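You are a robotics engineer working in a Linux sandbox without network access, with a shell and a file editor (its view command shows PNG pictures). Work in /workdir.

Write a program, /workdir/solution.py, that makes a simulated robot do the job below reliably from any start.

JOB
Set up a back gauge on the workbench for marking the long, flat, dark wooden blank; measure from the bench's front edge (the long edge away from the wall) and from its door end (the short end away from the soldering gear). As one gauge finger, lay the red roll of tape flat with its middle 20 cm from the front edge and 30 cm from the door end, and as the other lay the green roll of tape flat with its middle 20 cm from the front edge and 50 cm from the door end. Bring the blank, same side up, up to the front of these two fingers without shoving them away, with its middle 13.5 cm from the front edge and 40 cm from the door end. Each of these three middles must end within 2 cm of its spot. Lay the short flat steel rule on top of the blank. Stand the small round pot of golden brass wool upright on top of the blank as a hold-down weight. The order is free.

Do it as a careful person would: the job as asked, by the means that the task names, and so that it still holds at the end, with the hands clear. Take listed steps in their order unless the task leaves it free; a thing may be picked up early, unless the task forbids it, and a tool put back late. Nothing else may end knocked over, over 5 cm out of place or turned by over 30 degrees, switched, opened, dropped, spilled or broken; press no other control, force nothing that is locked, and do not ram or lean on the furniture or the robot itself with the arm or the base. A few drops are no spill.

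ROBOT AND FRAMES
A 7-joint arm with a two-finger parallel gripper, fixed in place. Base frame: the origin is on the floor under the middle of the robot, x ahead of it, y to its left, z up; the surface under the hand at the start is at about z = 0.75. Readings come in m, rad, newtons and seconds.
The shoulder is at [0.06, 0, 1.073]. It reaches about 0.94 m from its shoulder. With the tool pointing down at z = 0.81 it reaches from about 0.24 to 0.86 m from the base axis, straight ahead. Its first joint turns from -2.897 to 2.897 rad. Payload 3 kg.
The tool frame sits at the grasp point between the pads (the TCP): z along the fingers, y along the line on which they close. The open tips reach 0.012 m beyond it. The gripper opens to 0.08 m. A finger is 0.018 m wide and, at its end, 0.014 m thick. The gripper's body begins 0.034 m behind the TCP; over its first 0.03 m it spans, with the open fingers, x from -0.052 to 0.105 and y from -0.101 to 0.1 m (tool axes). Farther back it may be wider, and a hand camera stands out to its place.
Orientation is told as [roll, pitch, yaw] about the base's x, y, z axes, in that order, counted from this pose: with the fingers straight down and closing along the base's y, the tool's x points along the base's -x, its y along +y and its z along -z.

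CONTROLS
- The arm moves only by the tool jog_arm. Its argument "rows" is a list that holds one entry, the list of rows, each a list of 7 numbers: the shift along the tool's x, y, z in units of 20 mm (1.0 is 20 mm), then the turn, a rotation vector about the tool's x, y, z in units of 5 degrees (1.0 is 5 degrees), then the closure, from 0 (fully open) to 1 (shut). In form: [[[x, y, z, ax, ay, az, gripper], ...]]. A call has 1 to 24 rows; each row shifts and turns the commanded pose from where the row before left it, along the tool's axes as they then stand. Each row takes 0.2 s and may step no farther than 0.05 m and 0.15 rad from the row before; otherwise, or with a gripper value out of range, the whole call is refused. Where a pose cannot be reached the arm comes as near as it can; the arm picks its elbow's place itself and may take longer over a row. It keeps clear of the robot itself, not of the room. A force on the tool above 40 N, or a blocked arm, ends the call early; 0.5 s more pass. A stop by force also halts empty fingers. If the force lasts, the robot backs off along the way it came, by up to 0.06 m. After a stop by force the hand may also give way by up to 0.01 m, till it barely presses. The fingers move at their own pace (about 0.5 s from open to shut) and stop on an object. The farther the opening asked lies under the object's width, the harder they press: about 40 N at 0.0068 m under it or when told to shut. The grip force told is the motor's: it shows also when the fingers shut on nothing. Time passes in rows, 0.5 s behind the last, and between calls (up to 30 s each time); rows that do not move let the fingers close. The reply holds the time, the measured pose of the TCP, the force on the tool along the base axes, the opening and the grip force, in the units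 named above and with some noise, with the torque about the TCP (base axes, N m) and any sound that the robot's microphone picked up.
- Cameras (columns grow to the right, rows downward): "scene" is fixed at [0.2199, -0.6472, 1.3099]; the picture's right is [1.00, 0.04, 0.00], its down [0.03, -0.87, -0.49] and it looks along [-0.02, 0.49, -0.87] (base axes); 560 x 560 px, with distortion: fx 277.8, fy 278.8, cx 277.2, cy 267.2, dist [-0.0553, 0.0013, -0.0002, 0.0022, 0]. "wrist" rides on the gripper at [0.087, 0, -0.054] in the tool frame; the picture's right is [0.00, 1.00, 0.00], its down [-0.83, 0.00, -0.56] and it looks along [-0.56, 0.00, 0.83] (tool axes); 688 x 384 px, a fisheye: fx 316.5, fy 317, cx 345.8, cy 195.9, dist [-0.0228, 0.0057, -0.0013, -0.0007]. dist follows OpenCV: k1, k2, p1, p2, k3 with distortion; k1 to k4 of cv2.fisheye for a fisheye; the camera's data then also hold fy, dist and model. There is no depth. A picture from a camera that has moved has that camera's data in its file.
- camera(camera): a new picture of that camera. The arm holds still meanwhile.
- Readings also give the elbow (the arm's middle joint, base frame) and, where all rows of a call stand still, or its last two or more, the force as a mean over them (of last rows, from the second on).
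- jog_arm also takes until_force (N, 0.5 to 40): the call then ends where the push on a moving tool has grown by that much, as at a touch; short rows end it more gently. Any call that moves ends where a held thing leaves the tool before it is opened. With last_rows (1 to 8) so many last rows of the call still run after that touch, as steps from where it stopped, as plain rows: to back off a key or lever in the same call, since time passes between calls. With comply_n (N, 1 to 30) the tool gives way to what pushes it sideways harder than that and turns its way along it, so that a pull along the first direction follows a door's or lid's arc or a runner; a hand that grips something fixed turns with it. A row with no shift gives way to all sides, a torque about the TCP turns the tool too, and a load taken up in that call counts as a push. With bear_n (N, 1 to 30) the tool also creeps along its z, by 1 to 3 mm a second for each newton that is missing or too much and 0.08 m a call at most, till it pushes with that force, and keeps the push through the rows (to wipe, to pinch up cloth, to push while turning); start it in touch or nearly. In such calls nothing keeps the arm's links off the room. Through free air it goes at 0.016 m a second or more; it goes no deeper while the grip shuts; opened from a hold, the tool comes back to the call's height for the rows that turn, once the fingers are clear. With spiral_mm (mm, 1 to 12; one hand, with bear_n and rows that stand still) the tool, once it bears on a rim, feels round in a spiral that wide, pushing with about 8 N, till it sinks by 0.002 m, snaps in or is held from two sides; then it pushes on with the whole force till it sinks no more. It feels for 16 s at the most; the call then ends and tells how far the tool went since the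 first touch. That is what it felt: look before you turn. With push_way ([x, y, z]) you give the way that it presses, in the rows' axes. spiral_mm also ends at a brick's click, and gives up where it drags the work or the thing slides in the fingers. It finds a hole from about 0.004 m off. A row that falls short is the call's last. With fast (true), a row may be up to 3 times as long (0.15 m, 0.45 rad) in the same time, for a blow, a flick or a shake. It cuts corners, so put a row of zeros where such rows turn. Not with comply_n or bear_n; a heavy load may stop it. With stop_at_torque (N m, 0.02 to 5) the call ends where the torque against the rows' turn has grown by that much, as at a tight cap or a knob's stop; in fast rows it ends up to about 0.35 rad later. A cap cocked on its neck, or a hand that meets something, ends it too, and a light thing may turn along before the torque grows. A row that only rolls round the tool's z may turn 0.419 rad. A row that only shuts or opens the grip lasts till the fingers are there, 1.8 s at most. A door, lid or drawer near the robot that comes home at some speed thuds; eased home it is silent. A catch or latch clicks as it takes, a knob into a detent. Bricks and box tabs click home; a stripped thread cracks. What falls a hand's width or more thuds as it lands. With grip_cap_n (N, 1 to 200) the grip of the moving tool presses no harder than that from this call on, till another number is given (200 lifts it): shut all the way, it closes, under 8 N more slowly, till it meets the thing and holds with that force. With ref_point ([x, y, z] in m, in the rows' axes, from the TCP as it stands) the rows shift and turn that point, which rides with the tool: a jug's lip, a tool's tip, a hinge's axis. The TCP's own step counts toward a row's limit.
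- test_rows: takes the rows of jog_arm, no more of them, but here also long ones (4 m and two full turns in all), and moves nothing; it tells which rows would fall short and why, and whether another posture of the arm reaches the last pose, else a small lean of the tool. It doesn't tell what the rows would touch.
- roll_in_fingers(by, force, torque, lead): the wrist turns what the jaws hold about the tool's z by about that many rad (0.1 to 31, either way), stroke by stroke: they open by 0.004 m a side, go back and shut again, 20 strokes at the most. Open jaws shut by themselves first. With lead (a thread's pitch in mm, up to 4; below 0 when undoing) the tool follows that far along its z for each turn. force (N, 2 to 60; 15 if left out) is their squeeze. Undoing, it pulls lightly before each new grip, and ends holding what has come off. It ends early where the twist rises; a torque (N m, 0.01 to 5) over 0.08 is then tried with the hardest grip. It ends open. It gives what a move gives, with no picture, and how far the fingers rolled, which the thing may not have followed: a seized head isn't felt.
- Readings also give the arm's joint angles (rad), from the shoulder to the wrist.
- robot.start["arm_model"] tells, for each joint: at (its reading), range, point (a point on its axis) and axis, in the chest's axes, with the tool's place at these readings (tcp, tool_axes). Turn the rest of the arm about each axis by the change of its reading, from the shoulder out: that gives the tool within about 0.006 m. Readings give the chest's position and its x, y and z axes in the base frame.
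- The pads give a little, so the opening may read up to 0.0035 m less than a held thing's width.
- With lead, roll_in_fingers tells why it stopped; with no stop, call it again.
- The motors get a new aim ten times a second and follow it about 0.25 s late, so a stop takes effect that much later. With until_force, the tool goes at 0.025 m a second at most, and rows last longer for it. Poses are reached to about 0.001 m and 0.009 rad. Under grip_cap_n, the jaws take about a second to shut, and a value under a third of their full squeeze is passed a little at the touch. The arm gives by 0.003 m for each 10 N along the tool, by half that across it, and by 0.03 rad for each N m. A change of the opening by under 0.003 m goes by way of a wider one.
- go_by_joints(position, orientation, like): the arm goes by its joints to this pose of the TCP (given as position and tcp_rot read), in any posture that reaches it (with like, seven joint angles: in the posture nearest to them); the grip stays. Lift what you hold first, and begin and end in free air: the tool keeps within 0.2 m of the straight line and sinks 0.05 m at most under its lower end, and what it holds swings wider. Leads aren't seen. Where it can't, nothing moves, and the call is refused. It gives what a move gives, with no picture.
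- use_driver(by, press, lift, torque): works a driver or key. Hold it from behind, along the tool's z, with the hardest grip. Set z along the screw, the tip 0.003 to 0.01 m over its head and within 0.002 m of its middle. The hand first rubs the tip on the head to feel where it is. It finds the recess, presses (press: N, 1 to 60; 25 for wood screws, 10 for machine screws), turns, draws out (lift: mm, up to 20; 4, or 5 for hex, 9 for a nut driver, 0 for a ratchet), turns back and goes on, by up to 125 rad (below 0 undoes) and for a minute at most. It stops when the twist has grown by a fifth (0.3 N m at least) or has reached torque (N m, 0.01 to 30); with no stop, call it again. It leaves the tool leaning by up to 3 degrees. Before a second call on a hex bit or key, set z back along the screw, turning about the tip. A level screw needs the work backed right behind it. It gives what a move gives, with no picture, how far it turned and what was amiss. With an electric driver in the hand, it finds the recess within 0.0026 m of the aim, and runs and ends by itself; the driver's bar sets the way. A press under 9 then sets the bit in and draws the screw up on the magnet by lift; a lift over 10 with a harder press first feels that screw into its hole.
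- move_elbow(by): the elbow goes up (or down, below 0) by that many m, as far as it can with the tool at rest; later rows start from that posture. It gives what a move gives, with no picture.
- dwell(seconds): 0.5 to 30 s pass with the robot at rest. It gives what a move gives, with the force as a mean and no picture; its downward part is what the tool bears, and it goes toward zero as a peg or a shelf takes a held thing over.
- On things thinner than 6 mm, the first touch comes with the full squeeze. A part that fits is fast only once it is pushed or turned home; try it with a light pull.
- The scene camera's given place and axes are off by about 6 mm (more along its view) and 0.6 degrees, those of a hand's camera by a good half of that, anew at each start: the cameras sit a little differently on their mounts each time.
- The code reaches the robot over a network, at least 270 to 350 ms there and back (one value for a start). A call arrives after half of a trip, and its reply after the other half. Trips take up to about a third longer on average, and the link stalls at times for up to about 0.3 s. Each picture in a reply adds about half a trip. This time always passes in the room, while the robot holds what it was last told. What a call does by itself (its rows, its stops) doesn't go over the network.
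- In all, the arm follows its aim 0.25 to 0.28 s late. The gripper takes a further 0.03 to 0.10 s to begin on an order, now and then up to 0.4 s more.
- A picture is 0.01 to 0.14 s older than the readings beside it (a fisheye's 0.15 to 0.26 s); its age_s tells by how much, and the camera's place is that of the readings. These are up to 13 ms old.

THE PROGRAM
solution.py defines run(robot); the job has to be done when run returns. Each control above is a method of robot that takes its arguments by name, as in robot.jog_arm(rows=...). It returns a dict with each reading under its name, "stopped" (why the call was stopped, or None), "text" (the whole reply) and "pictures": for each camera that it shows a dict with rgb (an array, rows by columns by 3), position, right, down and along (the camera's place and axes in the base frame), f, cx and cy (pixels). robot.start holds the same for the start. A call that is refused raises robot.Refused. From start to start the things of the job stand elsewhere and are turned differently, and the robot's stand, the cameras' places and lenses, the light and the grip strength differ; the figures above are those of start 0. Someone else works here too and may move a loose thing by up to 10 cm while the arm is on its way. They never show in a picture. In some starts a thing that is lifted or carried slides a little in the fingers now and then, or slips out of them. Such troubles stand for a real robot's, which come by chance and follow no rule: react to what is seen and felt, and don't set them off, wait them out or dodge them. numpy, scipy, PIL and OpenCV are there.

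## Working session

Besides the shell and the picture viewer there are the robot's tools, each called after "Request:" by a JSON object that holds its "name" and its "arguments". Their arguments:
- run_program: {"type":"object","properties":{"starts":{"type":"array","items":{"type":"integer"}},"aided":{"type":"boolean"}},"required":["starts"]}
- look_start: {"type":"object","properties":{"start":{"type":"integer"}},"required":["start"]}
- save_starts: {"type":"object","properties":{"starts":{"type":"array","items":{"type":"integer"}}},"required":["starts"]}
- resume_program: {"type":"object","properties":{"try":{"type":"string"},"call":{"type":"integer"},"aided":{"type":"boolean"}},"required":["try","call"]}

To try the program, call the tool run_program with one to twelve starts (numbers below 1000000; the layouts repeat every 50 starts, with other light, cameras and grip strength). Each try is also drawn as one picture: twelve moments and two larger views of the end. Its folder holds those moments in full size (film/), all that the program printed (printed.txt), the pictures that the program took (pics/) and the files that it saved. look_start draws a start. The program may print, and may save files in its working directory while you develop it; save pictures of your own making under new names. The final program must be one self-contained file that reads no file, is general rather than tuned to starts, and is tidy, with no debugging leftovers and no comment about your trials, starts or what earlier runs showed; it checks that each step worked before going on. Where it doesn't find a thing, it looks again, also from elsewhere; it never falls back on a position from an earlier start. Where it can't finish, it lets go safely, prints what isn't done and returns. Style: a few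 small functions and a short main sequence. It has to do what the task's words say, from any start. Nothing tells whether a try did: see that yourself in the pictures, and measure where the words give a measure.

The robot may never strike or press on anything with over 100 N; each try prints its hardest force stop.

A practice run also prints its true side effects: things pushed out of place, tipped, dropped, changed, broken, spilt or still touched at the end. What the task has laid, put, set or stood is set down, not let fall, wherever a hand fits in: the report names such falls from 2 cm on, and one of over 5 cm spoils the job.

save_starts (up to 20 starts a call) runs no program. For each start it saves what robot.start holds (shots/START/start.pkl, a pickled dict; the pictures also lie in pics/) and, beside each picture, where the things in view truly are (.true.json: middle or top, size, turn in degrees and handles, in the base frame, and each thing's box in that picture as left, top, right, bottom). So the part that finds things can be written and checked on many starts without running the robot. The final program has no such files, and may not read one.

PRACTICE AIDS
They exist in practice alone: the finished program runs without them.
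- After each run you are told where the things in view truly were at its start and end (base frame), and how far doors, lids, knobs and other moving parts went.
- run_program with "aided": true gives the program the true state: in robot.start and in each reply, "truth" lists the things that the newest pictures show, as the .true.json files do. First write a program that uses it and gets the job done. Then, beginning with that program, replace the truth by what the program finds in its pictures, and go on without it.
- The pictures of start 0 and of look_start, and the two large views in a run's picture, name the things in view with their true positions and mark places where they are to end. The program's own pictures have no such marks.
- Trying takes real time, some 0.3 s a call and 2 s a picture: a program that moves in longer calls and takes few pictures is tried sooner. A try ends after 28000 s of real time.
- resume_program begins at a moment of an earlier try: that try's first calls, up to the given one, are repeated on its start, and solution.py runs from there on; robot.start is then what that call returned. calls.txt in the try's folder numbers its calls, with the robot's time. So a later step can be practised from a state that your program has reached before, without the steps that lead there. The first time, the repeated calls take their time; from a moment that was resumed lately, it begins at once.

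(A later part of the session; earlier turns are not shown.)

```bash
cd /workdir/dev && ls && cat mk.sh && cat a_head.py a_view.py
```

```text
R.pkl
a_arm.py
a_head.py
a_job.py
a_scene.py
a_view.py
arm.py
data.py
final.py
geo.py
head.py
m.png
m2.png
mk.sh
mont.py
mounts.pkl
mt.py
old_a_head.py
old_a_view.py
p_arm.py
p_edge.py
p_find.py
p_job0.py
p_long.py
p_view.py
res.py
scene_0.png
scene_12.png
scene_18.png
scene_24.png
scene_6.png
skeleton_solution.py
t1.py
t10.py
t11.py
t12.py
t13.py
t14.py
t2.py
t3.py
t4.py
t5.py
t6.py
t7.py
t8.py
t9.py
truth.py
z_log.py
#!/bin/bash
cd /workdir/dev; cat a_head.py a_view.py a_arm.py a_scene.py a_job.py > final.py
if [ "$1" = final ]; then cp final.py ../solution.py; else cat final.py z_log.py > ../solution.py; fi
python3 -c "import ast;ast.parse(open('../solution.py').read())"; python3 -m pyflakes final.py 2>/dev/null; wc -l final.py; awk 'length>120{print FILENAME": "FNR" too long"}' final.py
"""Sets up a back gauge on the workbench: two rolls of tape, the blank, and a pot and a rule on top.

All is found with the wrist camera. The bench's frame starts at the corner of front edge and door
end (the left end for someone facing the wall) and runs along the front edge, then toward the wall.
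"""
from collections import Counter, namedtuple
from itertools import chain

import cv2
import numpy as np
from scipy.optimize import least_squares
from scipy.spatial.transform import Rotation

BENCH_Z = 0.75
SHOULDER = np.array([0.06, 0.0])
NEAR, FAR = 0.33, 0.77  # the easy reach from the shoulder with the fingers straight down
WRIST = np.radians([-114, 200])  # its easy range
TOOL_DOWN = Rotation.from_euler("y", np.pi)
OPEN = 0.08
TIP, PALM = 0.012, 0.034  # from the TCP down to the finger tips, and up to the gripper's body
LOW, TRAVEL, HIGH = 0.075, 0.12, 0.22  # heights over the bench: last look, empty hand, wide look
LIFT = 0.012  # a thing is carried this high over what it has to pass
FAINT = 0.75  # this share of a sure match is worth a closer look, or confirms what is expected
MAX_TRIES = 10  # for each thing

# spot: from the door end and from the front edge, or for a load, from the blank's middle;
# hold: the width between the pads; opening: the jaws on the way down; grip: the TCP over the thing's
# underside; sure: the least match that counts as seen.
Thing = namedtuple("Thing", "name length width height spot hold opening grip sure", defaults=[None] * 4)
RED = Thing("red tape", 0.062, 0.062, 0.019, (0.30, 0.20), 0.062, OPEN, 0.016, 0.55)
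GREEN = Thing("green tape", 0.062, 0.062, 0.019, (0.50, 0.20), 0.062, OPEN, 0.016, 0.55)
BLANK = Thing("blank", 0.303, 0.055, 0.025, (0.40, 0.135), 0.040, 0.066, 0.015, 0.55)
POT = Thing("pot", 0.056, 0.056, 0.026, (-0.035, 0.0), 0.056, OPEN, 0.020, 0.62)
RULE = Thing("rule", 0.100, 0.018, 0.001, (0.070, 0.0), 0.018, 0.036, 0.013, 0.66)
GEAR = Thing("soldering gear", 0.6, 0.5, 0.05, (0.945, 0.505))  # a zone to keep clear of
TAPES, LOADS = (RED, GREEN), (POT, RULE)
THINGS = (*TAPES, BLANK, *LOADS)
# What is not round, as bars (middle, length, width): the blank has a wider head at one end.
BARS = {BLANK: [(0.0, BLANK.length, BLANK.hold), (-0.1285, 0.046, BLANK.width)],
        RULE: [(0.0, RULE.length, RULE.width)], GEAR: [(0.0, GEAR.length, GEAR.width)]}


class Trouble(Exception):
    """The job cannot go on."""


# ---------------------------------------------------------------- geometry

def unit(angle):
    return np.array([np.cos(angle), np.sin(angle)])


def wrap(angle, period=2 * np.pi):
    return (angle + period / 2) % period - period / 2


def apart(one, other):
    return np.linalg.norm(one - other, axis=-1)


class Pose(namedtuple("Pose", "xy angle level", defaults=(np.zeros(2), 0.0, 0.0))):
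    """A place and direction in the base frame; level is the height of an underside over the bench."""

    def at(self, along, across=0.0):
        return (self.xy + np.multiply.outer(along, unit(self.angle))
                + np.multiply.outer(across, unit(self.angle + np.pi / 2)))

    def moved(self, along, across=0.0, turn=0.0):
        return Pose(self.at(along, across), self.angle + turn, self.level)

    def local(self, xy):
        return (xy - self.xy) @ unit(self.angle), (xy - self.xy) @ unit(self.angle + np.pi / 2)

    def grid(self, along, across, step):
        """Rows and columns of points round the place, as far as along and across to each side."""
        return self.at(*np.meshgrid(*(step * np.arange(-round(half / step), round(half / step) + 1)
                                      for half in (along, across))))


def distance(thing, pose, xy):
    """From points to a thing's footprint; below 0 inside it."""
    along, across = pose.local(xy)
    if thing not in BARS:
        return np.hypot(along, across) - thing.width / 2
    return np.min([np.maximum(abs(along - middle) - length / 2, abs(across) - width / 2)
                   for middle, length, width in BARS[thing]], axis=0)


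def room(thing, pose, other, place):
    """The gap between two things' footprints; the first may be given at many places at once."""
    centred = Pose(angle=pose.angle)
    spine = centred.at(np.linspace(-0.5, 0.5, 21 if thing in BARS else 1) * (thing.length - thing.width))
    return np.min(distance(other, place, pose.xy[..., None, :] + spine) + distance(thing, centred, spine), axis=-1)




# ---------------------------------------------------------------- pictures

def blur(image, sigma):
    return cv2.GaussianBlur(image, (0, 0), sigma)


def correlate(image, kernel):
    return cv2.filter2D(np.float32(image), -1, np.float32(kernel))


def peak(score, points, share):
    """The best score, and the middle of the points next to it that reach this share of it."""
    best = np.unravel_index(score.argmax(), score.shape)
    weight = np.maximum(score - share * score[best], 0) * (apart(points, points[best]) < 0.005)
    weight[best] += 1e-9
    return float(score[best]), np.tensordot(weight, points, score.ndim) / weight.sum()


class View:
    """A picture of the wrist camera. The mount corrects the camera's stated place and axes."""

    def __init__(self, picture, mount):
        self.picture, self.mount = picture, mount
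        rgb = np.float32(picture["rgb"])
        middle = rgb[:260:4, 100:-100:4].reshape(-1, 3) + 1
        self.rgb = rgb * np.median(middle[:, 1:2] / middle, axis=0)  # the bench is grey
        place, along = np.array(picture["position"]), np.array(picture["along"])
        self.xy, self.range = place[:2], (BENCH_Z - place[2]) / along[2]
        self.middle = self.xy + self.range * along[:2]

    def pixels(self, xy, height):
        """Where points at this height over the bench show, and whether they are in sight."""
        lens = self.picture
        axes = np.array([lens["right"], lens["down"], lens["along"]])
        place = lens["position"] + self.mount[:3] @ axes
        axes = Rotation.from_rotvec(self.mount[3:]).as_matrix() @ axes
        x, y, z = np.moveaxis((xy - place[:2]) @ axes[:, :2].T + (BENCH_Z + height - place[2]) * axes[:, 2], -1, 0)
        radius = np.hypot(x, y) + 1e-9
        slant = np.arctan2(radius, z)
        scale = slant * np.polyval([*lens["dist"][3::-1], 1], slant ** 2) / radius
        across, row = lens["f"] * x * scale, lens["cy"] + lens["fy"] * y * scale
        free = (row < 260) | ((abs(across) < 80) & (row < 345))  # the open fingers hide the rest
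        return lens["cx"] + across, row, free & (row > 1) & (slant < 1.03)

    def smoothed(self, step):
        return blur(self.rgb, max(0.3, 0.3 * step * self.picture["f"] / self.range))

    def sample(self, rgb, xy, height):
        """The colours at a grid of points, and which of them are in sight."""
        column, row, seen = self.pixels(xy, height)
        return cv2.remap(rgb, np.float32(column), np.float32(row), cv2.INTER_LINEAR, None, cv2.BORDER_REPLICATE), seen


def log_colours(rgb):
    return np.moveaxis(np.log(rgb + 6), -1, 0)


def tint(thing, rgb, step):
    """Up to 1: how much each point looks like the top of this round thing."""
    red, green, blue = log_colours(rgb)
    if thing is not POT:
        lead = red - np.maximum(green, blue) - 0.15 if thing is RED else green - np.maximum(red, blue)
        return np.clip((lead - 0.1) / 0.25, 0, 1)
    grain = np.sqrt(abs(cv2.cornerMinEigenVal(blur(green, 0.0007 / step), int(0.005 / step) * 2 + 1)))
    red, green, blue = log_colours(blur(rgb, 0.002 / step))
    gold = np.minimum(green - blue, 0.25 + 2 * (red - green)) - np.maximum(red - green - 0.2, 0)
    speckled = np.clip(gold / 0.2, 0, 1) * np.clip(grain / (20 * step), 0, 1)
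    return speckled - tint(RED, rgb, step) - tint(GREEN, rgb, step)


def ring_mean(image, inner, outer, step):
    radius = apart(Pose().grid(outer + step, outer + step, step), 0)
    weight = np.clip((outer - radius) / step + 0.5, 0, 1) * np.clip((radius - inner) / step + 0.5, 0, 1)
    return correlate(image, weight / weight.sum())


def match_round(view, thing, near, reach, step):
    """How well a round thing fits at each point round a pose, at that pose's level."""
    points = near.grid(reach + 0.042, reach + 0.042, step)
    rgb, seen = view.sample(view.rgb, points, near.level + thing.height)
    shade = tint(thing, rgb, step)
    if thing is POT:
        score = ring_mean(shade, -1, 0.022, step) - ring_mean(abs(shade), 0.027, 0.034, step)
    elif step > 0.001:
        score = (ring_mean(shade, 0.020, 0.030, step) - ring_mean(shade, -1, 0.017, step)
                 - 0.5 * ring_mean(shade, 0.034, 0.040, step))
    else:  # the rim of the core is the tape's sharpest mark
        score = ring_mean(shade, 0.0185, 0.023, step) - ring_mean(shade, 0.015, 0.0185, step)
    yield score * (ring_mean(seen, -1, 0.027, step) > 0.97), points, near.angle


def relief(image, weight, sigma):
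    """The image less its surroundings, where it has weight."""
    return (image - blur(image * weight, sigma) / (blur(weight, sigma) + 1e-6)) * weight


def match_long(view, thing, near, reach, step, turns, bench):
    """How well a long thing fits at each point round a pose, turn by turn."""
    bevel, sigma = (0.002, thing.hold / step) if thing is BLANK else (0.0, 0.3 * thing.hold / step)
    margin = 0.35 * thing.hold
    half = thing.length / 2 + margin
    points, offsets = near.grid(reach + half, reach + half, step), Pose().grid(half, half, step)
    rgb, seen = view.sample(view.smoothed(step), points, near.level + thing.height - bevel)
    red, green, blue = log_colours(blur(rgb, max(0.5, 0.04 * thing.hold / step)))
    plain = (abs(red - blue) < 0.4) & (abs(2 * green - red - blue) < 0.4)
    weight = cv2.erode(np.float32(seen & plain & (bench.local(points)[1] > 0)), None)
    if thing is BLANK:  # browner than the bench, glare or not
        shades = [(red - blue + 0.14 * green) / 0.04]
    else:  # bluer than what it lies on or, in a glare, only lighter
        shades = [(blue + 6 * (blue - red)) / 0.2, green / 0.15]
    shades = [np.tanh(relief(shade, weight, sigma)) for shade in shades]
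    for turn in turns:
        outside = distance(thing, Pose(angle=turn), offsets)
        window = np.float32(outside < margin)
        shape = np.float32(np.clip(0.5 - (outside + bevel) / step, 0, 1))
        shape = np.tanh(2 * relief(shape, np.ones_like(shape), sigma))
        shape = window * (shape - np.average(shape, weights=window))
        for shade in shades:
            spread = (correlate(shade ** 2, window) + 0.05 * window.sum()) * np.sum(shape ** 2)
            yield correlate(shade, shape) / np.sqrt(spread), points, near.angle + turn


def match(view, thing, near, reach, bench, allowed):
    """The best fit of a thing within reach of a pose, first coarse and then fine: its score and its pose."""
    def best(near, reach, step, turns):
        fits = (match_long(view, thing, near, reach, step, np.radians(turns), bench) if thing in BARS
                else match_round(view, thing, near, reach, step))
        first = next(fits)
        free = (apart(first[1], near.xy) < reach) & allowed(first[1])
        score, points, angle = max(chain([first], fits), key=lambda fit: np.max(fit[0] * free))
        score, xy = peak(score * free, points, 0.97)
        return score, Pose(xy, angle, near.level)

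    step = 0.004 if thing is BLANK else 0.002
    ends = [0, 180] if thing is BLANK and view.range < 0.2 else [0]  # its head tells only from close by
    score, pose = best(near, reach, step, np.arange(-88, 90, 4))
    if score > 0.4:
        pose = best(pose, 0.01, step / 3, np.add.outer(ends, np.arange(-3, 3.1, 0.5)).ravel())[1]
    return score, pose


def match_edge(views, line, along, across, step, light):
    """The best bench edge beside a line with the bench on its left: its contrast, up to 1, and itself.

    The floor is more olive than the bench, and lighter; light is how much the latter counts."""
    points, votes, count = line.grid(along, across, step), 0.0, 0
    for view in views:
        rgb, seen = view.sample(view.rgb, points, 0.0)
        _, green, blue = log_colours(cv2.GaussianBlur(rgb, (0, 0), 2, sigmaY=0.7))
        floor = green - blue + light * green
        votes += (np.tanh((floor[:-2] - floor[2:]) / 0.1) * seen[1:-1]).sum(axis=1)
        count += seen[1:-1].sum(axis=1)
    contrast, xy = peak(votes / np.maximum(count, len(views) * along / step), points[1:-1].mean(axis=1), 0.8)
    return contrast, Pose(xy, line.angle)


def best_edge(views, lines, *search):
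    return max((match_edge(views, line, *search) for line in lines), key=lambda fit: fit[0])


def fit_mount(sightings):
    """The camera mount with which each (view, tape, pose) shows its tape at one and the same place,
    and how many pixels most of them still miss by."""
    shown = [np.array(view.pixels(pose.xy, tape.height)[:2]) for view, tape, pose in sightings]

    def misfit(unknown):
        errors = [0.3 * unknown[:6] / np.repeat([0.004, 0.008], 3)]
        for (view, tape, _), pixel in zip(sightings, shown):
            view.mount[:] = unknown[:6]
            errors.append(view.pixels(unknown[6:].reshape(2, 2)[TAPES.index(tape)], tape.height)[:2] - pixel)
        return np.concatenate(errors)

    places = [np.median([pose.xy for _, seen, pose in sightings if seen is tape], axis=0) for tape in TAPES]
    rough = least_squares(misfit, np.concatenate([np.zeros(6), *places]), loss="soft_l1", x_scale=0.001)
    fit = least_squares(misfit, rough.x, loss="cauchy", x_scale=0.001)
    return fit.x[:6], np.percentile(abs(fit.fun[6:]), 80)
```

```bash
cd /workdir/dev && cat a_arm.py a_scene.py
```

```text
# ---------------------------------------------------------------- the arm

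def bearing(xy):
    return np.arctan2(xy[1] - SHOULDER[1], xy[0] - SHOULDER[0])


def wrist_turn(heading, xy):
    """The turn of the wrist for this heading, counted from pointing away from the shoulder."""
    return wrap(heading - bearing(xy) - WRIST.mean()) + WRIST.mean()


def unwound(heading, xy):
    """A heading as the wrist gets there: the straight way between two of these stays in its range."""
    return bearing(xy) + wrist_turn(heading, xy)


def posture(start, point, turn):
    """The joint angles that reach a pose with the elbow upright."""
    model = start["arm_model"]
    joints = [*zip(model["at"], model["point"], np.array(model["axis"]))]

    def miss(angles):
        tcp, axes = np.array(model["tcp"]), Rotation.from_matrix(np.transpose(model["tool_axes"]))
        for angle, (reading, pivot, axis) in zip(angles[::-1], joints[::-1]):
            joint = Rotation.from_rotvec(axis * (angle - reading))
            tcp, axes = joint.apply(tcp - pivot) + pivot, joint * axes
        return [*(tcp + start["chest position"] - point), *(axes * (turn * TOOL_DOWN).inv()).as_rotvec(), angles[2]]

    wrist = wrist_turn(turn.as_euler("ZYX")[0], point)
    return least_squares(miss, [bearing(point), 0.3, 0, 2, 0, 0.9, -wrist]).x


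class Arm:
    """Moves the hand by place, height over the bench, heading (the way that its camera looks)
    and lean (the finger tips ahead of the wrist)."""

    def __init__(self, robot):
        self.robot, self.state, self.closure = robot, robot.start, 0.0
        self.aim, self.turn = self.measured()

    def measured(self):
        return np.array(self.state["position"], float), Rotation.from_euler("xyz", self.state["tcp_rot"])

    @property
    def xy(self):
        return self.aim[:2]

    @property
    def height(self):
        return self.aim[2] - BENCH_Z

    @property
    def heading(self):
        return unwound(self.turn.as_euler("ZYX")[0], self.xy)

    def travel(self, xy, height, heading):
        """Takes the empty, open hand to a pose, or as near as is easy, by a way well above the bench."""
        self.let_go()
        xy = SHOULDER + np.clip(apart(xy, SHOULDER), NEAR, FAR) * unit(bearing(xy))
        heading = bearing(xy) + np.clip(wrist_turn(heading, xy), *WRIST)
        aim, turn = np.array([*xy, BENCH_Z + max(height, TRAVEL)]), Rotation.from_euler("z", heading)
        try:
            self.state = self.robot.go_by_joints(position=aim.tolist(), orientation=turn.as_euler("xyz").tolist(),
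                                                 like=posture(self.robot.start, aim, turn).tolist())
            self.aim, self.turn = aim, turn
            self.settle()
        except self.robot.Refused:
            self.move(xy, max(height, TRAVEL), heading, 0.0)
        if height < TRAVEL:
            self.move(height=height)

    def move(self, xy=None, height=None, heading=None, lean=None, step=0.03, **options):
        """Goes in a straight line; what is left out stays. Tells whether it got to the end."""
        _, pitch, roll = self.turn.as_euler("ZYX")
        xy = self.xy if xy is None else xy
        start = np.array([*self.aim, self.heading, pitch, roll])
        end = np.array([*xy, self.aim[2] if height is None else BENCH_Z + height,
                        unwound(self.heading if heading is None else heading, xy),
                        pitch if lean is None else -lean, 0.0])
        count = max(apart(start[:3], end[:3]) / step, apart(start[3:], end[3:]) / min(0.13, 8 * step), 1)
        return self.follow(np.linspace(start, end, int(np.ceil(count)) + 1)[1:], **options)

    def follow(self, poses, **options):
        """Goes through poses (x, y, z, yaw, pitch, roll), a row each. Tells whether it got to the end."""
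        for first in range(0, len(poses), 24):
            rows = []
            for pose in poses[first:first + 24]:
                turn, to_tool = Rotation.from_euler("ZYX", pose[3:]), (self.turn * TOOL_DOWN).inv()
                rows.append([*to_tool.apply(pose[:3] - self.aim) / 0.02,
                             *(to_tool * turn * TOOL_DOWN).as_rotvec() / np.radians(5), self.closure])
                self.aim, self.turn = pose[:3], turn
            self.state = self.robot.jog_arm(rows=[np.array(rows).tolist()], **options)
            if not self.settle():
                return False
        return True

    def settle(self):
        """Rows count from the commanded pose, which a call that falls short sets back to where the tool is."""
        short = self.state["stopped"] or any(name.startswith("out of reach") for name in self.state)
        (point, turn), share = self.measured(), 1.0 if short else 0.25
        self.aim = self.aim + share * (point - self.aim)
        self.turn = Rotation.from_rotvec(share * (turn * self.turn.inv()).as_rotvec()) * self.turn
        return not short

    def feel_down(self, height, force=3.0, step=0.002):
        """Sinks slowly toward this height, and tells whether it met something."""
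        return not self.move(height=height, step=step, until_force=force)

    def jaws(self, gap, force=200):
        self.closure = 1 - gap / OPEN
        for _ in range(3):
            self.state = self.robot.jog_arm(rows=[[[0] * 6 + [self.closure]]], grip_cap_n=force)
            if self.settle():
                return

    def holds(self, thing):
        return abs(self.state["finger_gap"] - thing.hold + 0.001) < 0.004 and self.state["finger_force"] > 3

    def let_go(self):
        """Sets down whatever is between the fingers, and rises with them open."""
        if self.state["finger_force"] > 3 and 0.005 < self.state["finger_gap"] < 0.075:
            self.feel_down(TIP - 0.002, 4)
            self.move(height=self.height + 0.001)
            self.jaws(min(self.state["finger_gap"] + 0.02, OPEN))
        if self.height < TRAVEL - 0.005:
            self.move(height=TRAVEL, step=0.02)
        if self.closure > 0:
            self.jaws(OPEN)


# ---------------------------------------------------------------- finding the bench and the things

class Scene:
    """Where the bench and the things were last seen, and the looks that it takes to know."""

    def __init__(self, robot, arm):
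        self.robot, self.arm, self.mount = robot, arm, np.zeros(6)
        self.views = [View(robot.start["pictures"]["wrist"], self.mount)]
        self.bench, self.known, self.misses = None, {}, []

    def look(self, xy, height, heading):
        self.arm.travel(xy, height, heading)
        self.views.append(View(self.robot.camera(camera="wrist")["pictures"]["wrist"], self.mount))
        return self.views[-1]

    def survey(self):
        """Finds the bench, trues the camera on the rolls of tape, and measures the bench again."""
        self.bench = self.find_bench()
        self.true_camera()
        self.look(self.bench.at(0.15, 0.12), HIGH, self.bench.angle + np.pi)
        front = self.fit_front(self.bench.moved(0.45))
        self.bench = self.fit_corner(front, -0.45, self.views, 0.02)[1]
        for thing in (BLANK, POT, *TAPES[::-1]):
            self.locate(thing)

    def find_bench(self):
        """Finds the edge that faces the robot, and follows it to the left as far as its corner."""
        home = self.arm.xy - SHOULDER
        for swing in (0.0, 0.5, -0.5):
            xy = SHOULDER + Pose(angle=swing).at(*home)
            for side in (-np.pi / 2, np.pi / 2):
                self.look(xy, HIGH, bearing(xy) + side)
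            lines = [Pose(0.35 * unit(way), way - np.pi / 2) for way in np.radians(np.arange(0, 360, 2))]
            front = best_edge(self.views, lines, 0.5, 0.25, 0.008, 0.15)[1]
            for along in (0.35, 0.1, -0.15, -0.4, -0.6):
                view = self.look(front.at(along, 0.12), HIGH, front.angle + np.pi)
                front = self.fit_front(front)
                contrast, corner = self.fit_corner(front, front.local(view.middle)[0] - 0.1, [view], 0.2)
                if contrast > 0.3:
                    return corner
        raise Trouble("the bench's front edge and door end were not found")

    def fit_front(self, line):
        """From in front of the edge the bench's face hides the floor, so only views from above it count."""
        views = [view for view in self.views if line.local(view.xy)[1] > 0.02]
        for span, step in ((0.1, 0.004), (0.01, 0.002)):
            lines = [line.moved(0, 0, turn) for turn in np.linspace(-span, span, 21)]
            line = best_edge(views, lines, 0.45, 12 * step, step, 0.0)[1]
        return line

    def fit_corner(self, front, along, views, reach):
        """The door end within reach of a place along the front edge: its contrast, and the bench's frame."""
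        contrast, end = match_edge(views, front.moved(along, 0.12, -np.pi / 2), 0.08, reach, 0.002, 0.15)
        return contrast, front.moved(front.local(end.xy)[0])

    def true_camera(self):
        """Looks at the tapes from all sides, and corrects the mount till the looks agree."""
        for _ in range(3):
            first = len(self.views)
            for tape in TAPES:
                self.locate(tape)
            for tape, side, height in ((RED, -90, TRAVEL), (GREEN, 0, HIGH), (RED, 90, HIGH), (GREEN, 180, TRAVEL)):
                xy = self.known[tape].xy
                self.look(xy, height, bearing(xy) + np.radians(side))
            fits = [(view, tape, *self.search(view, tape)) for view in self.views[first:] for tape in TAPES]
            sightings = [(view, tape, pose) for view, tape, sure, pose in fits if sure > 1]
            if len(sightings) >= 9:
                self.mount[:], scatter = fit_mount(sightings)
                if scatter < 1.5:
                    return
        raise Trouble("the looks at the tapes do not agree")

    @property
    def gear(self):
        return GEAR, self.bench.moved(*GEAR.spot)

    def others(self, thing):
        return [(other, place) for other, place in self.known.items() if other is not thing]

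    def obstacles(self, thing):
        return [*self.others(thing), self.gear]

    def search(self, view, thing):
        """The best match for a thing in a view, on the bench or on another thing: how sure
        it is (1 and more counts as seen), and its pose."""
        last = self.known.get(thing)
        near, reach = (last, 0.13) if last else (Pose(view.middle, self.bench.angle), 0.3)
        supports = [(other, place) for other, place in self.others(thing)
                    if thing is not BLANK and other is not RULE and place.level == 0]

        def on_bench(xy):
            along, across = self.bench.local(xy)
            free = [distance(other, place, xy) > thing.width / 2 - 0.009 for other, place in supports]
            return np.all([along > 0, across > 0.01, across < 0.46, distance(*self.gear, xy) > -0.02, *free], axis=0)

        fits = [match(view, thing, near._replace(level=0.0), reach, self.bench, on_bench)]
        for other, place in supports:
            if distance(other, place, near.xy) < reach:
                fits.append(match(view, thing, place._replace(level=other.height), other.length / 2, self.bench,
                                  lambda xy: distance(other, place, xy) < 0))
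        score, pose = max(fits, key=lambda fit: fit[0] + 0.12 * (fit[1].level == near.level))
        return score / thing.sure, pose

    def best_heading(self, thing):
        """The way to look at a thing; after each look that missed it there, as in a glare, another."""
        last = self.known[thing]
        missed = sum(other is thing and apart(xy, last.xy) < 0.03 for other, xy in self.misses)
        if thing is BLANK:  # from the side, to have both ends in sight
            return self.bench.angle + wrap(last.angle - self.bench.angle, np.pi) + np.pi * (missed + 0.5)
        by_gear = distance(*self.gear, last.xy) < 0.13 and self.bench.local(last.xy)[1] > 0.22
        return self.bench.angle + np.pi * (missed / 2 if by_gear else 1 - missed / 2)  # the gear might hide it

    def close_look(self, thing, height, trusted=True):
        """Measures a thing from above where it should be, and notes round things that have moved.
        Tells whether all still lay as known; a thing that is not there is forgotten."""
        before, last, heading = dict(self.known), self.known[thing], self.best_heading(thing)
        view = self.look(last.xy + thing.width / 2 * unit(heading), last.level + height, heading)
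        for other in (*TAPES, POT):
            if other in before and other is not thing:
                sure, pose = self.search(view, other)
                if sure > 1 and apart(pose.xy, before[other].xy) > 0.025:
                    self.known[other] = pose
        sure, self.known[thing] = self.search(view, thing)
        moved = {other for other, place in before.items() if apart(self.known[other].xy, place.xy) > 0.015
                 or abs(wrap(self.known[other].angle - place.angle)) > 0.3 and other in BARS}
        if sure < (FAINT if trusted and thing not in moved else 1):
            self.misses.append((thing, last.xy))
            del self.known[thing]
        return thing in self.known and not moved

    def locate(self, thing):
        """Measures a thing from close by; where it has gone, looks for it from all over the bench."""
        lookouts = [(self.bench.at(along, across), HIGH, self.bench.angle + turn)
                    for turn, across in ((np.pi, 0.2), (np.pi / 2, 0.25), (np.pi / 2, 0.05), (0.0, 0.2))
                    for along in (0.6, 0.85, 0.35, 1.05)]
        for lookout in [None, *lookouts]:
            if lookout:
                self.known.pop(thing, None)
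                sure, lead = self.search(self.look(*lookout), thing)
                if sure > FAINT:
                    self.known[thing] = lead
            for _ in range(3):
                if thing in self.known and self.close_look(thing, TRAVEL + 0.05 * (thing is BLANK), not lookout):
                    return
        raise Trouble(f"the {thing.name} was not found")
```

```bash
cd /workdir/dev && cat a_job.py z_log.py; cat data.py; cat t14.py; ls /workdir /workdir/*/ | head -120
```

```text
# ---------------------------------------------------------------- planning

def goal_of(scene, thing):
    """Where a thing is to end."""
    if thing in LOADS:
        return scene.known[BLANK].moved(*thing.spot)._replace(level=BLANK.height)
    spot = scene.bench.moved(*thing.spot)
    if thing is not BLANK:
        return spot
    # The blank keeps its direction, and is slewed so that head and bar both come close up to a finger.
    slew = 0.035 if np.cos(scene.known[BLANK].angle - spot.angle) > 0 else np.pi - 0.035
    gap = min(room(BLANK, spot.moved(0, 0, slew), tape, scene.known[tape]) for tape in TAPES)
    return spot.moved(0, np.clip(gap - 0.005, -0.004, 0.004), slew)


def miss(scene, thing):
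    """How far a thing is from its goal, with a turn counted as a shift; a load may lie farther along."""
    pose, goal = scene.known[thing], goal_of(scene, thing)
    along, across = goal.local(pose.xy)
    slew = abs(wrap(pose.angle - goal.angle, np.pi)) * (thing in BARS) * thing.length / 4
    return np.hypot(along / (3 if thing in LOADS else 1), across) + slew + abs(pose.level - goal.level)


def hand_room(thing, grip, other, place):
    """The gap between another thing and the open hand, down at a grip on this one."""
    rise = place.level + other.height - grip.level - thing.grip
    parts = [grip.moved(0, side * (thing.opening / 2 + 0.008)).grid(0.008, 0.008, 0.008) for side in (-1, 1)]
    if rise > PALM - 0.005:  # it stands as high as the gripper's body and the camera
        parts += [grip.grid(0.04, 0.1, 0.02), grip.moved(-0.07).grid(0.04, 0.02, 0.02)]
    return min(distance(other, place, points).min() for points in parts) if rise > 0.002 - TIP else np.inf


def grip_cost(scene, thing, grip):
    """How awkward a grip is, in radians of turning that it would be worth to avoid it."""
    crowded = sum(max(0.012 - hand_room(thing, grip, other, place), 0) * (100 if other is GEAR else 500)
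                  for other, place in scene.obstacles(thing))
    wrist, beyond = wrist_turn(grip.angle, grip.xy), max(apart(grip.xy, SHOULDER) - FAR, 0)
    return crowded + 200 * beyond * (1 - np.cos(wrist)) + 100 * (not WRIST[0] < wrist < WRIST[1])


def plan_grips(scene, thing, goal):
    """The hand's place and heading for picking a thing up, and for setting it down at a goal."""
    def choices(pose):
        if thing is BLANK:  # best at its centre of mass
            return [(pose.moved(shift - 0.015, 0, turn), 30 * abs(shift))
                    for shift in np.linspace(-0.04, 0.04, 9) for turn in (0, np.pi)]
        return [(pose.moved(0, 0, turn), 0) for turn in np.radians(range(0, 360, 180 if thing is RULE else 15))]

    picks, places = ([(grip, cost + grip_cost(scene, thing, grip)) for grip, cost in choices(pose)]
                     for pose in (scene.known[thing], goal))
    pairs = zip(picks, places) if thing is BLANK else ((pick, place) for pick in picks for place in places)

    def total(pair):
        (pick, pick_cost), (place, place_cost) = pair
        turn = abs(unwound(pick.angle, pick.xy) - unwound(place.angle, place.xy))
        return pick_cost + place_cost + 0.3 * turn + 0.1 * abs(wrist_turn(pick.angle, pick.xy) - WRIST.mean())

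    return [grip for grip, _ in min(pairs, key=total)]


def in_the_way(scene, thing, goal):
    """What lies on a thing, on its goal or where the hand has to go; None if nothing does."""
    pose, (pick, place) = scene.known[thing], plan_grips(scene, thing, goal)
    for other, at in scene.others(thing):
        top = at.level + other.height
        covers = top > pose.level + thing.height and room(thing, pose, other, at) < -0.005
        occupies = top > goal.level and room(thing, goal, other, at) < 0.001
        crowds = min(hand_room(thing, grip, other, at) for grip in (pick, place)) < 0
        if covers or occupies or crowds and (thing is not RULE or other is POT):
            return other
    return None


def clear_places(scene):
    """A grid of places on the clear front part of the bench that the arm reaches with ease."""
    places = scene.bench.moved(0.55, 0.2).grid(0.4, 0.14, 0.02).reshape(-1, 2)
    return places[abs(apart(places, SHOULDER) - (NEAR + FAR) / 2) < (FAR - NEAR) / 2]


def parking(scene, thing):
    """The nearest place where a thing is in the way of nothing, with room for the hand."""
    pose, places = scene.known[thing], clear_places(scene)
    taken = scene.others(thing) + [(other, goal_of(scene, other)) for other in (*TAPES, BLANK) if other is not thing]
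    free = np.min([distance(*scene.gear, places) - 0.08]
                  + [room(thing, Pose(places, pose.angle), other, place) for other, place in taken], axis=0)
    return Pose(places[np.argmin(apart(places, pose.xy) + 20 * np.maximum(0.05 - free, 0))], pose.angle)


def via_point(scene, thing, start, end):
    """The corner of the shortest two-legged way that passes over nothing; the thing turns on the first leg."""
    vias = np.vstack([clear_places(scene), (start.xy + end.xy) / 2])
    cost = 0
    for begin, finish, angles in ((start.xy, vias, (start.angle, end.angle)), (vias, end.xy, (end.angle,) * 2)):
        load = 1.0
        for share in np.linspace(0, 1, 12):
            pose = Pose(begin + share * (finish - begin), np.interp(share, (0, 1), angles))
            load += sum(15 * (place.level + other.height) * (room(thing, pose, other, place) < 0.02)
                        for other, place in scene.obstacles(thing) if place.level + other.height > end.level)
        cost += load * apart(begin, finish)
    return vias[np.argmin(cost)]


def safe_level(scene, thing, pose, lean):
    """How high a carried thing's underside has to be at a pose, for itself and for the hand."""
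    under_hand = PALM + thing.grip - 0.105 * lean
    return LIFT + max(max(top * (room(thing, pose, other, place) < 0.02),
                          (top - under_hand) * (distance(other, place, pose.xy) < 0.12))
                      for other, place in scene.obstacles(thing) for top in [place.level + other.height])


def next_move(scene, done, thing, waiting=()):
    """What to move now, and where to, so that this thing can get to its goal."""
    if thing not in scene.known:
        scene.locate(thing)
    ready = thing not in done and thing not in waiting and (thing not in LOADS or BLANK in done)
    goal = goal_of(scene, thing) if ready else parking(scene, thing)
    other = in_the_way(scene, thing, goal)
    if other is None or thing in waiting:
        return thing, goal
    return next_move(scene, done, other, (*waiting, thing))


# ---------------------------------------------------------------- handling

def lean_for(thing, xy):
    """A lean lets the hand reach farther, and lifts its front over what stands beside a load."""
    return np.clip((apart(xy, SHOULDER) - FAR) / 0.2, 0.12 * (thing in LOADS), 0.27)


def touch_rule(arm, grip, gap, press):
    """Sets the finger tips down at the rule's level, and tells whether they got there."""
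    arm.jaws(gap)
    if not (arm.move(grip.xy, heading=grip.angle, lean=lean_for(RULE, grip.xy))
            and arm.move(height=grip.level + 0.045)
            and arm.feel_down(grip.level + TIP - 0.005) and arm.height < grip.level + TIP + 0.005):
        return False
    arm.move(height=arm.height - press)
    return True


def pick_up(arm, thing, grip):
    """Closes the fingers on a thing, and tells whether they hold it."""
    if thing is RULE:
        if touch_rule(arm, grip, RULE.opening, 0.001):
            arm.jaws(0.014, 7)
            arm.jaws(0.013, 25)
    else:
        if thing.opening < OPEN:
            arm.jaws(thing.opening)
        if (arm.move(grip.xy, heading=grip.angle, lean=lean_for(thing, grip.xy))
                and arm.move(height=grip.level + 0.055) and not arm.feel_down(grip.level + thing.grip, 4, 0.004)):
            arm.jaws(0)
    return arm.holds(thing)


def drag_rule(scene, goal):
    """Draws the rule to a free place with the finger tips on top of it."""
    grips = [scene.known[RULE].moved(0, 0, side) for side in (-np.pi / 2, np.pi / 2)]
    if touch_rule(scene.arm, min(grips, key=lambda grip: grip_cost(scene, RULE, grip)), 0.02, 0.002):
        scene.arm.move(via_point(scene, RULE, scene.known[RULE], goal), step=0.004)
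        scene.arm.move(goal.xy, step=0.004)
        scene.known[RULE] = goal


def draw_out(scene, thing):
    """Slides a gripped thing clear of the gear, which may overhang it; returns its new pose."""
    arm, pose = scene.arm, scene.known[thing]
    places = pose.grid(0.08, 0.08, 0.005).reshape(-1, 2)
    crowded = room(thing, Pose(places, pose.angle), *scene.gear) < 0.028
    shift = places[np.argmin(apart(places, pose.xy) + crowded)] - pose.xy
    if shift.any():
        arm.move(arm.xy + shift, arm.height + 0.001, step=0.008)
    return pose._replace(xy=pose.xy + shift)


def carry(scene, thing, pick, place, goal):
    """Takes a gripped thing low over the bench to just above its goal; tells whether it is still held."""
    arm = scene.arm
    offset = scene.known[thing].local(pick.xy)[0]
    start, lean = draw_out(scene, thing), -arm.turn.as_euler("ZYX")[1]
    turn = unwound(place.angle, place.xy) - arm.heading
    # The blank comes up to the fingers from the front.
    end = Pose(goal.xy - 0.025 * (thing is BLANK) * unit(scene.bench.angle + np.pi / 2), start.angle + turn, goal.level)
    corners = [(*start.xy, start.angle), (*via_point(scene, thing, start, end), end.angle), (*end.xy, end.angle)]
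    poses = [start]
    for one, other in zip(np.array(corners), np.array(corners[1:])):
        count = int(max(apart(one[:2], other[:2]) / 0.018, abs(one[2] - other[2]) / 0.11)) + 1
        poses += [Pose(station[:2], station[2]) for station in np.linspace(one, other, count + 1)[1:]]
    levels = [safe_level(scene, thing, pose, lean) for pose in poses]
    levels = [max(levels[max(index - 1, 0):index + 2]) for index in range(len(poses))]
    path = [[*pose.at(offset), BENCH_Z + level + thing.grip, arm.heading + pose.angle - start.angle, -lean, 0]
            for pose, level in zip(poses, levels)]
    return (arm.holds(thing) and arm.move(height=levels[0] + thing.grip, step=0.01) and arm.holds(thing)
            and arm.follow(np.array(path[1:])) and arm.holds(thing)
            and arm.move(place.xy, step=0.005, until_force=6) and arm.holds(thing))


def shift(scene, thing, goal):
    """One try at moving a thing to a goal; the scene then holds the best guess of where it is."""
    arm, (pick, place) = scene.arm, plan_grips(scene, thing, goal)
    if thing is RULE and min(hand_room(RULE, pick, *other) for other in scene.obstacles(RULE)) < -0.001:
        drag_rule(scene, parking(scene, RULE))
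    elif pick_up(arm, thing, pick):
        arrived = carry(scene, thing, pick, place, goal)
        scene.known[thing] = goal if arrived else scene.known[thing]._replace(xy=arm.xy)
    arm.let_go()


# ---------------------------------------------------------------- the job

def review(scene, done, thing, lenient):
    """Looks at a thing and notes whether it is where it is to end."""
    scene.locate(thing)
    placed = miss(scene, thing) < (0.013 if lenient or thing in done else 0.007)
    if placed and (thing not in LOADS or BLANK in done):
        done.add(thing)
    else:
        done.discard(thing)


def set_up(scene, done):
    """Moves one thing after the other till a look at each finds them all in place."""
    tries = Counter()
    while pending := [thing for thing in THINGS if thing not in done]:
        thing, goal = next_move(scene, done, pending[0])
        tries[thing] += 1
        if tries[thing] > MAX_TRIES:
            raise Trouble(f"the {thing.name} could not be put in place")
        if scene.close_look(thing, LOW):
            shift(scene, thing, goal)
        for moved in (BLANK, thing) if thing in LOADS else (thing,):
            review(scene, done, moved, tries[moved] > 3)
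        if len(done) == len(THINGS):
            for placed in THINGS:
                review(scene, done, placed, True)


def run(robot):
    arm, done = Arm(robot), set()
    scene = Scene(robot, arm)
    try:
        scene.survey()
        set_up(scene, done)
    except (Trouble, robot.Refused) as trouble:
        print(f"Stopped: {trouble}. Not done:", ", ".join(thing.name for thing in THINGS if thing not in done))
    arm.let_go()
    arm.move(height=HIGH)


# ---- development logging (never in the final file)
import json as _json, time as _time, pickle as _pickle
_NAMES={RED:'insulating tape',GREEN:'insulating tape',BLANK:'dark timber offcut',POT:'brass wool tip cleaner',RULE:'steel rule'}
_L=dict(T=[],B=None,log=[],n=0,f=None)
def _log(*a):
    open('log.txt','a').write(' '.join(map(str,a))+'\n')
def _uv(sc,xy): return '(%.3f %.3f)'%sc.bench.local(np.array(xy))
_run=run
def run(robot):
    T=robot.start.get('truth')
    if T:
        b=[t for t in T if t['name']=='workbench front'][0];p=Pose(np.array(b['top'][:2]),np.radians(b['yaw']));_L['B']=p.moved(-0.52,-0.13)
    cam=robot.camera
    def camera(**k):
        r=cam(**k);_L['T']=r.get('truth') or [];_L['n']+=1;_L['log'].append(_L['T']);_json.dump(_L['log'],open('truth.json','w'));return r
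    robot.camera=camera;t0=_time.process_time()
    _run(robot);sc=_L['sc']
    print('end t=%.0f pics=%d cpu=%.0f'%(sc.arm.state['time'],_L['n'],_time.process_time()-t0),_L.get('notes',''))
def _note(s): _L['notes']=_L.get('notes','')+' '+s
_init=Scene.__init__
def _i(self,*a): _init(self,*a);_L['sc']=self
Scene.__init__=_i
_survey=Scene.survey
def _s(self):
    _survey(self);B=_L['B']
    _pickle.dump(dict(mount=self.mount,bench=tuple(self.bench)),open('state.pkl','wb'))
    if B: 
        e=[np.round(1000*np.array(B.moved(*t.spot).local(self.bench.at(*t.spot))),1).tolist() for t in TAPES];_log('bench error',e);_note('bench%s'%e[0])
Scene.survey=_s
_fm=fit_mount
def fit_mount(s):
    m,e=_fm(s);_log('mount',len(s),np.round(m*1000,1),'scatter %.2f'%e);return m,e
_fc=Scene.fit_corner
def _c(self,*a):
    c,p=_fc(self,*a);B=_L['B'];_log('corner %.2f'%c,B and '(%.3f %.3f) %.1f'%(*B.local(p.xy),np.degrees(wrap(p.angle-B.angle))));return c,p
Scene.fit_corner=_c
_match=match;_S=[]
def match(*a):
    r=_match(*a);_S.append('%.2f'%r[0]);return r
_search=Scene.search
def _se(self,view,thing):
    _S.clear();r=_search(self,view,thing);o='';p=r[1] if r[0]>FAINT else None
    if not p and thing not in BARS: return r
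    c=[t for t in _L['T'] if t['name']==_NAMES[thing]]
    if p and c and view is self.views[-1]:
        t=min(c,key=lambda t:apart(np.array(t['centre'][:2]),p.xy));e=np.array(Pose(np.array(t['centre'][:2]),self.bench.angle).local(p.xy))*1000
        o='err %.1f %.1f'%tuple(e)+(' %.1fdeg'%np.degrees(wrap(p.angle-np.radians(t['yaw']),np.pi if thing is RULE else 2*np.pi)) if thing in BARS else '')+' lev %.3f tilt %s'%(t['foot_top_z'][0]-BENCH_Z,t['tilt'])
    _log('  see',self.views.index(view),thing.name,'/'.join(_S),p and _uv(self,p.xy)+' %.0f %.3f'%(np.degrees(wrap(p.angle-self.bench.angle)),p.level),o);return r
Scene.search=_se
_cl=Scene.close_look
def _k(self,thing,h,*a):
    r=_cl(self,thing,h,*a);_log(' close',len(self.views)-1,thing.name,round(h,3),r,'t=%.0f'%self.arm.state['time'])
    if not r and h==LOW: _note('moved:'+thing.name[:3])
    return r
Scene.close_look=_k
_pu=pick_up
def pick_up(arm,thing,grip):
    r=_pu(arm,thing,grip);sc=_L['sc'];_log('PICK',thing.name,r,_uv(sc,arm.xy),'hd %.0f h %.4f gap %.4f'%(np.degrees(wrap(grip.angle-sc.bench.angle)),arm.height,arm.state['finger_gap']),'t=%.0f'%arm.state['time'])
    _note(thing.name[:3]+('' if r else ':NOPICK'));return r
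_ca=carry
def carry(sc,thing,pick,place,goal):
    r=_ca(sc,thing,pick,place,goal);arm=sc.arm;_log('CARRY',thing.name,r,_uv(sc,arm.xy),'goal',_uv(sc,goal.xy),'hd %.0f h %.4f gap %.4f'%(np.degrees(wrap(place.angle-sc.bench.angle)),arm.height,arm.state['finger_gap']),arm.state['stopped'],'t=%.0f'%arm.state['time'])
    if not r: _note('LOST' if not arm.holds(thing) else 'STOPPED')
    return r
_vp=via_point
def via_point(sc,*a):
    r=_vp(sc,*a);_log(' via',_uv(sc,r));return r
_dr=drag_rule
def drag_rule(sc,g):
    _dr(sc,g);_log('DRAG',_uv(sc,g.xy),_uv(sc,sc.arm.xy));_note('drag')
_rv=review
def review(sc,done,thing,l):
    _rv(sc,done,thing,l);_log('REVIEW',thing.name,'%.4f'%miss(sc,thing),thing in done)
_st=Arm.settle
def _t(self):
    r=_st(self)
    if not r:
        k=[k for k in self.state if k.startswith('out of')];_log('   short',str(self.state['stopped'])[:70],k,'h %.4f'%self.height)
        if k: _note('REACH')
    return r
Arm.settle=_t
import sys,json,glob,pickle,cv2,numpy as np
np.set_printoptions(precision=3,suppress=True,linewidth=200)
def source(*parts):
    g={};exec(''.join(open(f'/workdir/dev/{p}.py').read() for p in parts),g);return g
def load(f):
    p=json.load(open(f[:-4]+'.json'));p={k:(np.array(v) if isinstance(v,list) else v) for k,v in p.items()}
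    p['rgb']=cv2.imread(f)[...,::-1].copy();return p
RUNS=sorted(glob.glob('/workdir/runs/01[23]_start*'),key=lambda r:int(r.split('start')[1]))
def dataset(run,Pose):
    T=json.load(open(run+'/truth.json'));F=sorted(glob.glob(run+'/pics/*wrist.png'))
    b=[t for t in T[0]['truth'] if t['name']=='workbench front'][0]
    p=Pose(np.array(b['top'][:2]),np.radians(b['yaw']));B=Pose(p.at(-0.52,-0.13),p.angle)
    return B,[(e['tag'],f,e['truth']) for e,f in zip(T,F)]
def montage(ims,cols,out='/workdir/dev/m.png',sc=1):
    ims=[np.clip(i if i.ndim==3 else np.dstack([i]*3),0,255).astype('u1') for i in ims]
    h=max(i.shape[0] for i in ims)+2;w=max(i.shape[1] for i in ims)+2
    ims=[cv2.copyMakeBorder(i,0,h-i.shape[0],0,w-i.shape[1],0,value=(0,0,255)) for i in ims]
    while len(ims)%cols: ims.append(ims[0]*0)
    m=np.vstack([np.hstack(ims[k:k+cols]) for k in range(0,len(ims),cols)])
    cv2.imwrite(out,cv2.resize(m[...,::-1],None,fx=sc,fy=sc,interpolation=cv2.INTER_AREA))
def newruns(pat='0[1-9][0-9]_start*'):
    import os
    return [r for r in sorted(glob.glob('/workdir/runs/'+pat)) if os.path.exists(r+'/state.pkl')]
def newset(run,Pose):
    S=pickle.load(open(run+'/state.pkl','rb'));T=json.load(open(run+'/truth.json'));F=sorted(glob.glob(run+'/pics/*wrist.png'))[1:]
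    return Pose(*S['bench']),S['mount'],[(k+1,f,t) for k,(f,t) in enumerate(zip(F,T))]
def allsets(Pose):
    M=pickle.load(open('/workdir/dev/mounts.pkl','rb'))
    for r in RUNS:
        B,D=dataset(r,Pose);yield r,B,M[r],[d for d in D if not d[0].startswith(('held','lost','start'))]
    for r in newruns():
        yield (r,*newset(r,Pose))
from data import *
G=source('a_head','a_view');globals().update(G)
def sight(r,upto=99):
    B,m,D=newset(r,Pose);m=m.copy();S=[]
    for k,f,T in D[:upto]:
        v=View(load(f),m)
        for t in [t for t in T if t['name']=='insulating tape']:
            xy=np.array(t['centre'][:2])
            s,p,th=max([(*match(v,th,Pose(xy),0.02,B,lambda xy:True),th) for th in TAPES],key=lambda a:a[0])
            if s>0.55: S.append((k,v,th,xy,np.array(v.pixels(p.xy,0.019)[:2]),s))
    return B,m,S
if __name__=='__main__':
  for r in sys.argv[1:]:
    B,m,S=sight('/workdir/runs/'+r)
    def res(x):
        m[:]=x;return np.concatenate([np.array(v.pixels(xy,0.019)[:2])-px for k,v,th,xy,px,s in S])
    fit=least_squares(res,np.zeros(6),loss='cauchy',x_scale=1e-3);R=res(fit.x).reshape(-1,2)
    print(r,(fit.x*1000).round(1),len(S))
    print(' | '.join('%d%s %.1f,%.1f @%d,%d a%.2f'%(k,th.name[0],*e,*px,v.picture.get('age_s',0)) for (k,v,th,xy,px,s),e in zip(S,R) if k<26))
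/workdir:
dev
pics
runs
shots
solution.py
start0

/workdir/dev/:
R.pkl
a_arm.py
a_head.py
a_job.py
a_scene.py
a_view.py
arm.py
data.py
final.py
geo.py
head.py
m.png
m2.png
mk.sh
mont.py
mounts.pkl
mt.py
old_a_head.py
old_a_view.py
p_arm.py
p_edge.py
p_find.py
p_job0.py
p_long.py
p_view.py
res.py
scene_0.png
scene_12.png
scene_18.png
scene_24.png
scene_6.png
skeleton_solution.py
t1.py
t10.py
t11.py
t12.py
t13.py
t14.py
t2.py
t3.py
t4.py
t5.py
t6.py
t7.py
t8.py
t9.py
truth.py
z_log.py

/workdir/pics/:

/workdir/runs/:
002_start1
004_start4
005_start4
006_start4
007_start4
008_start6
009_start6
010_start6
011_start18
012_start0
012_start8
013_start1
013_start2
013_start20
013_start21
013_start22
013_start23
013_start24
013_start25
013_start3
013_start6
014_start1
015_start22
016_start1
016_start22
017_start22
018_start0
019_start0
019_start22
019_start8
020_start1
020_start18
020_start20
020_start21
020_start24
020_start6
021_start10
021_start15
021_start2
021_start22
021_start3
021_start8

/workdir/shots/:
0
1
10
11
12
13
14
15
16
17
18
19
2
20
21
```

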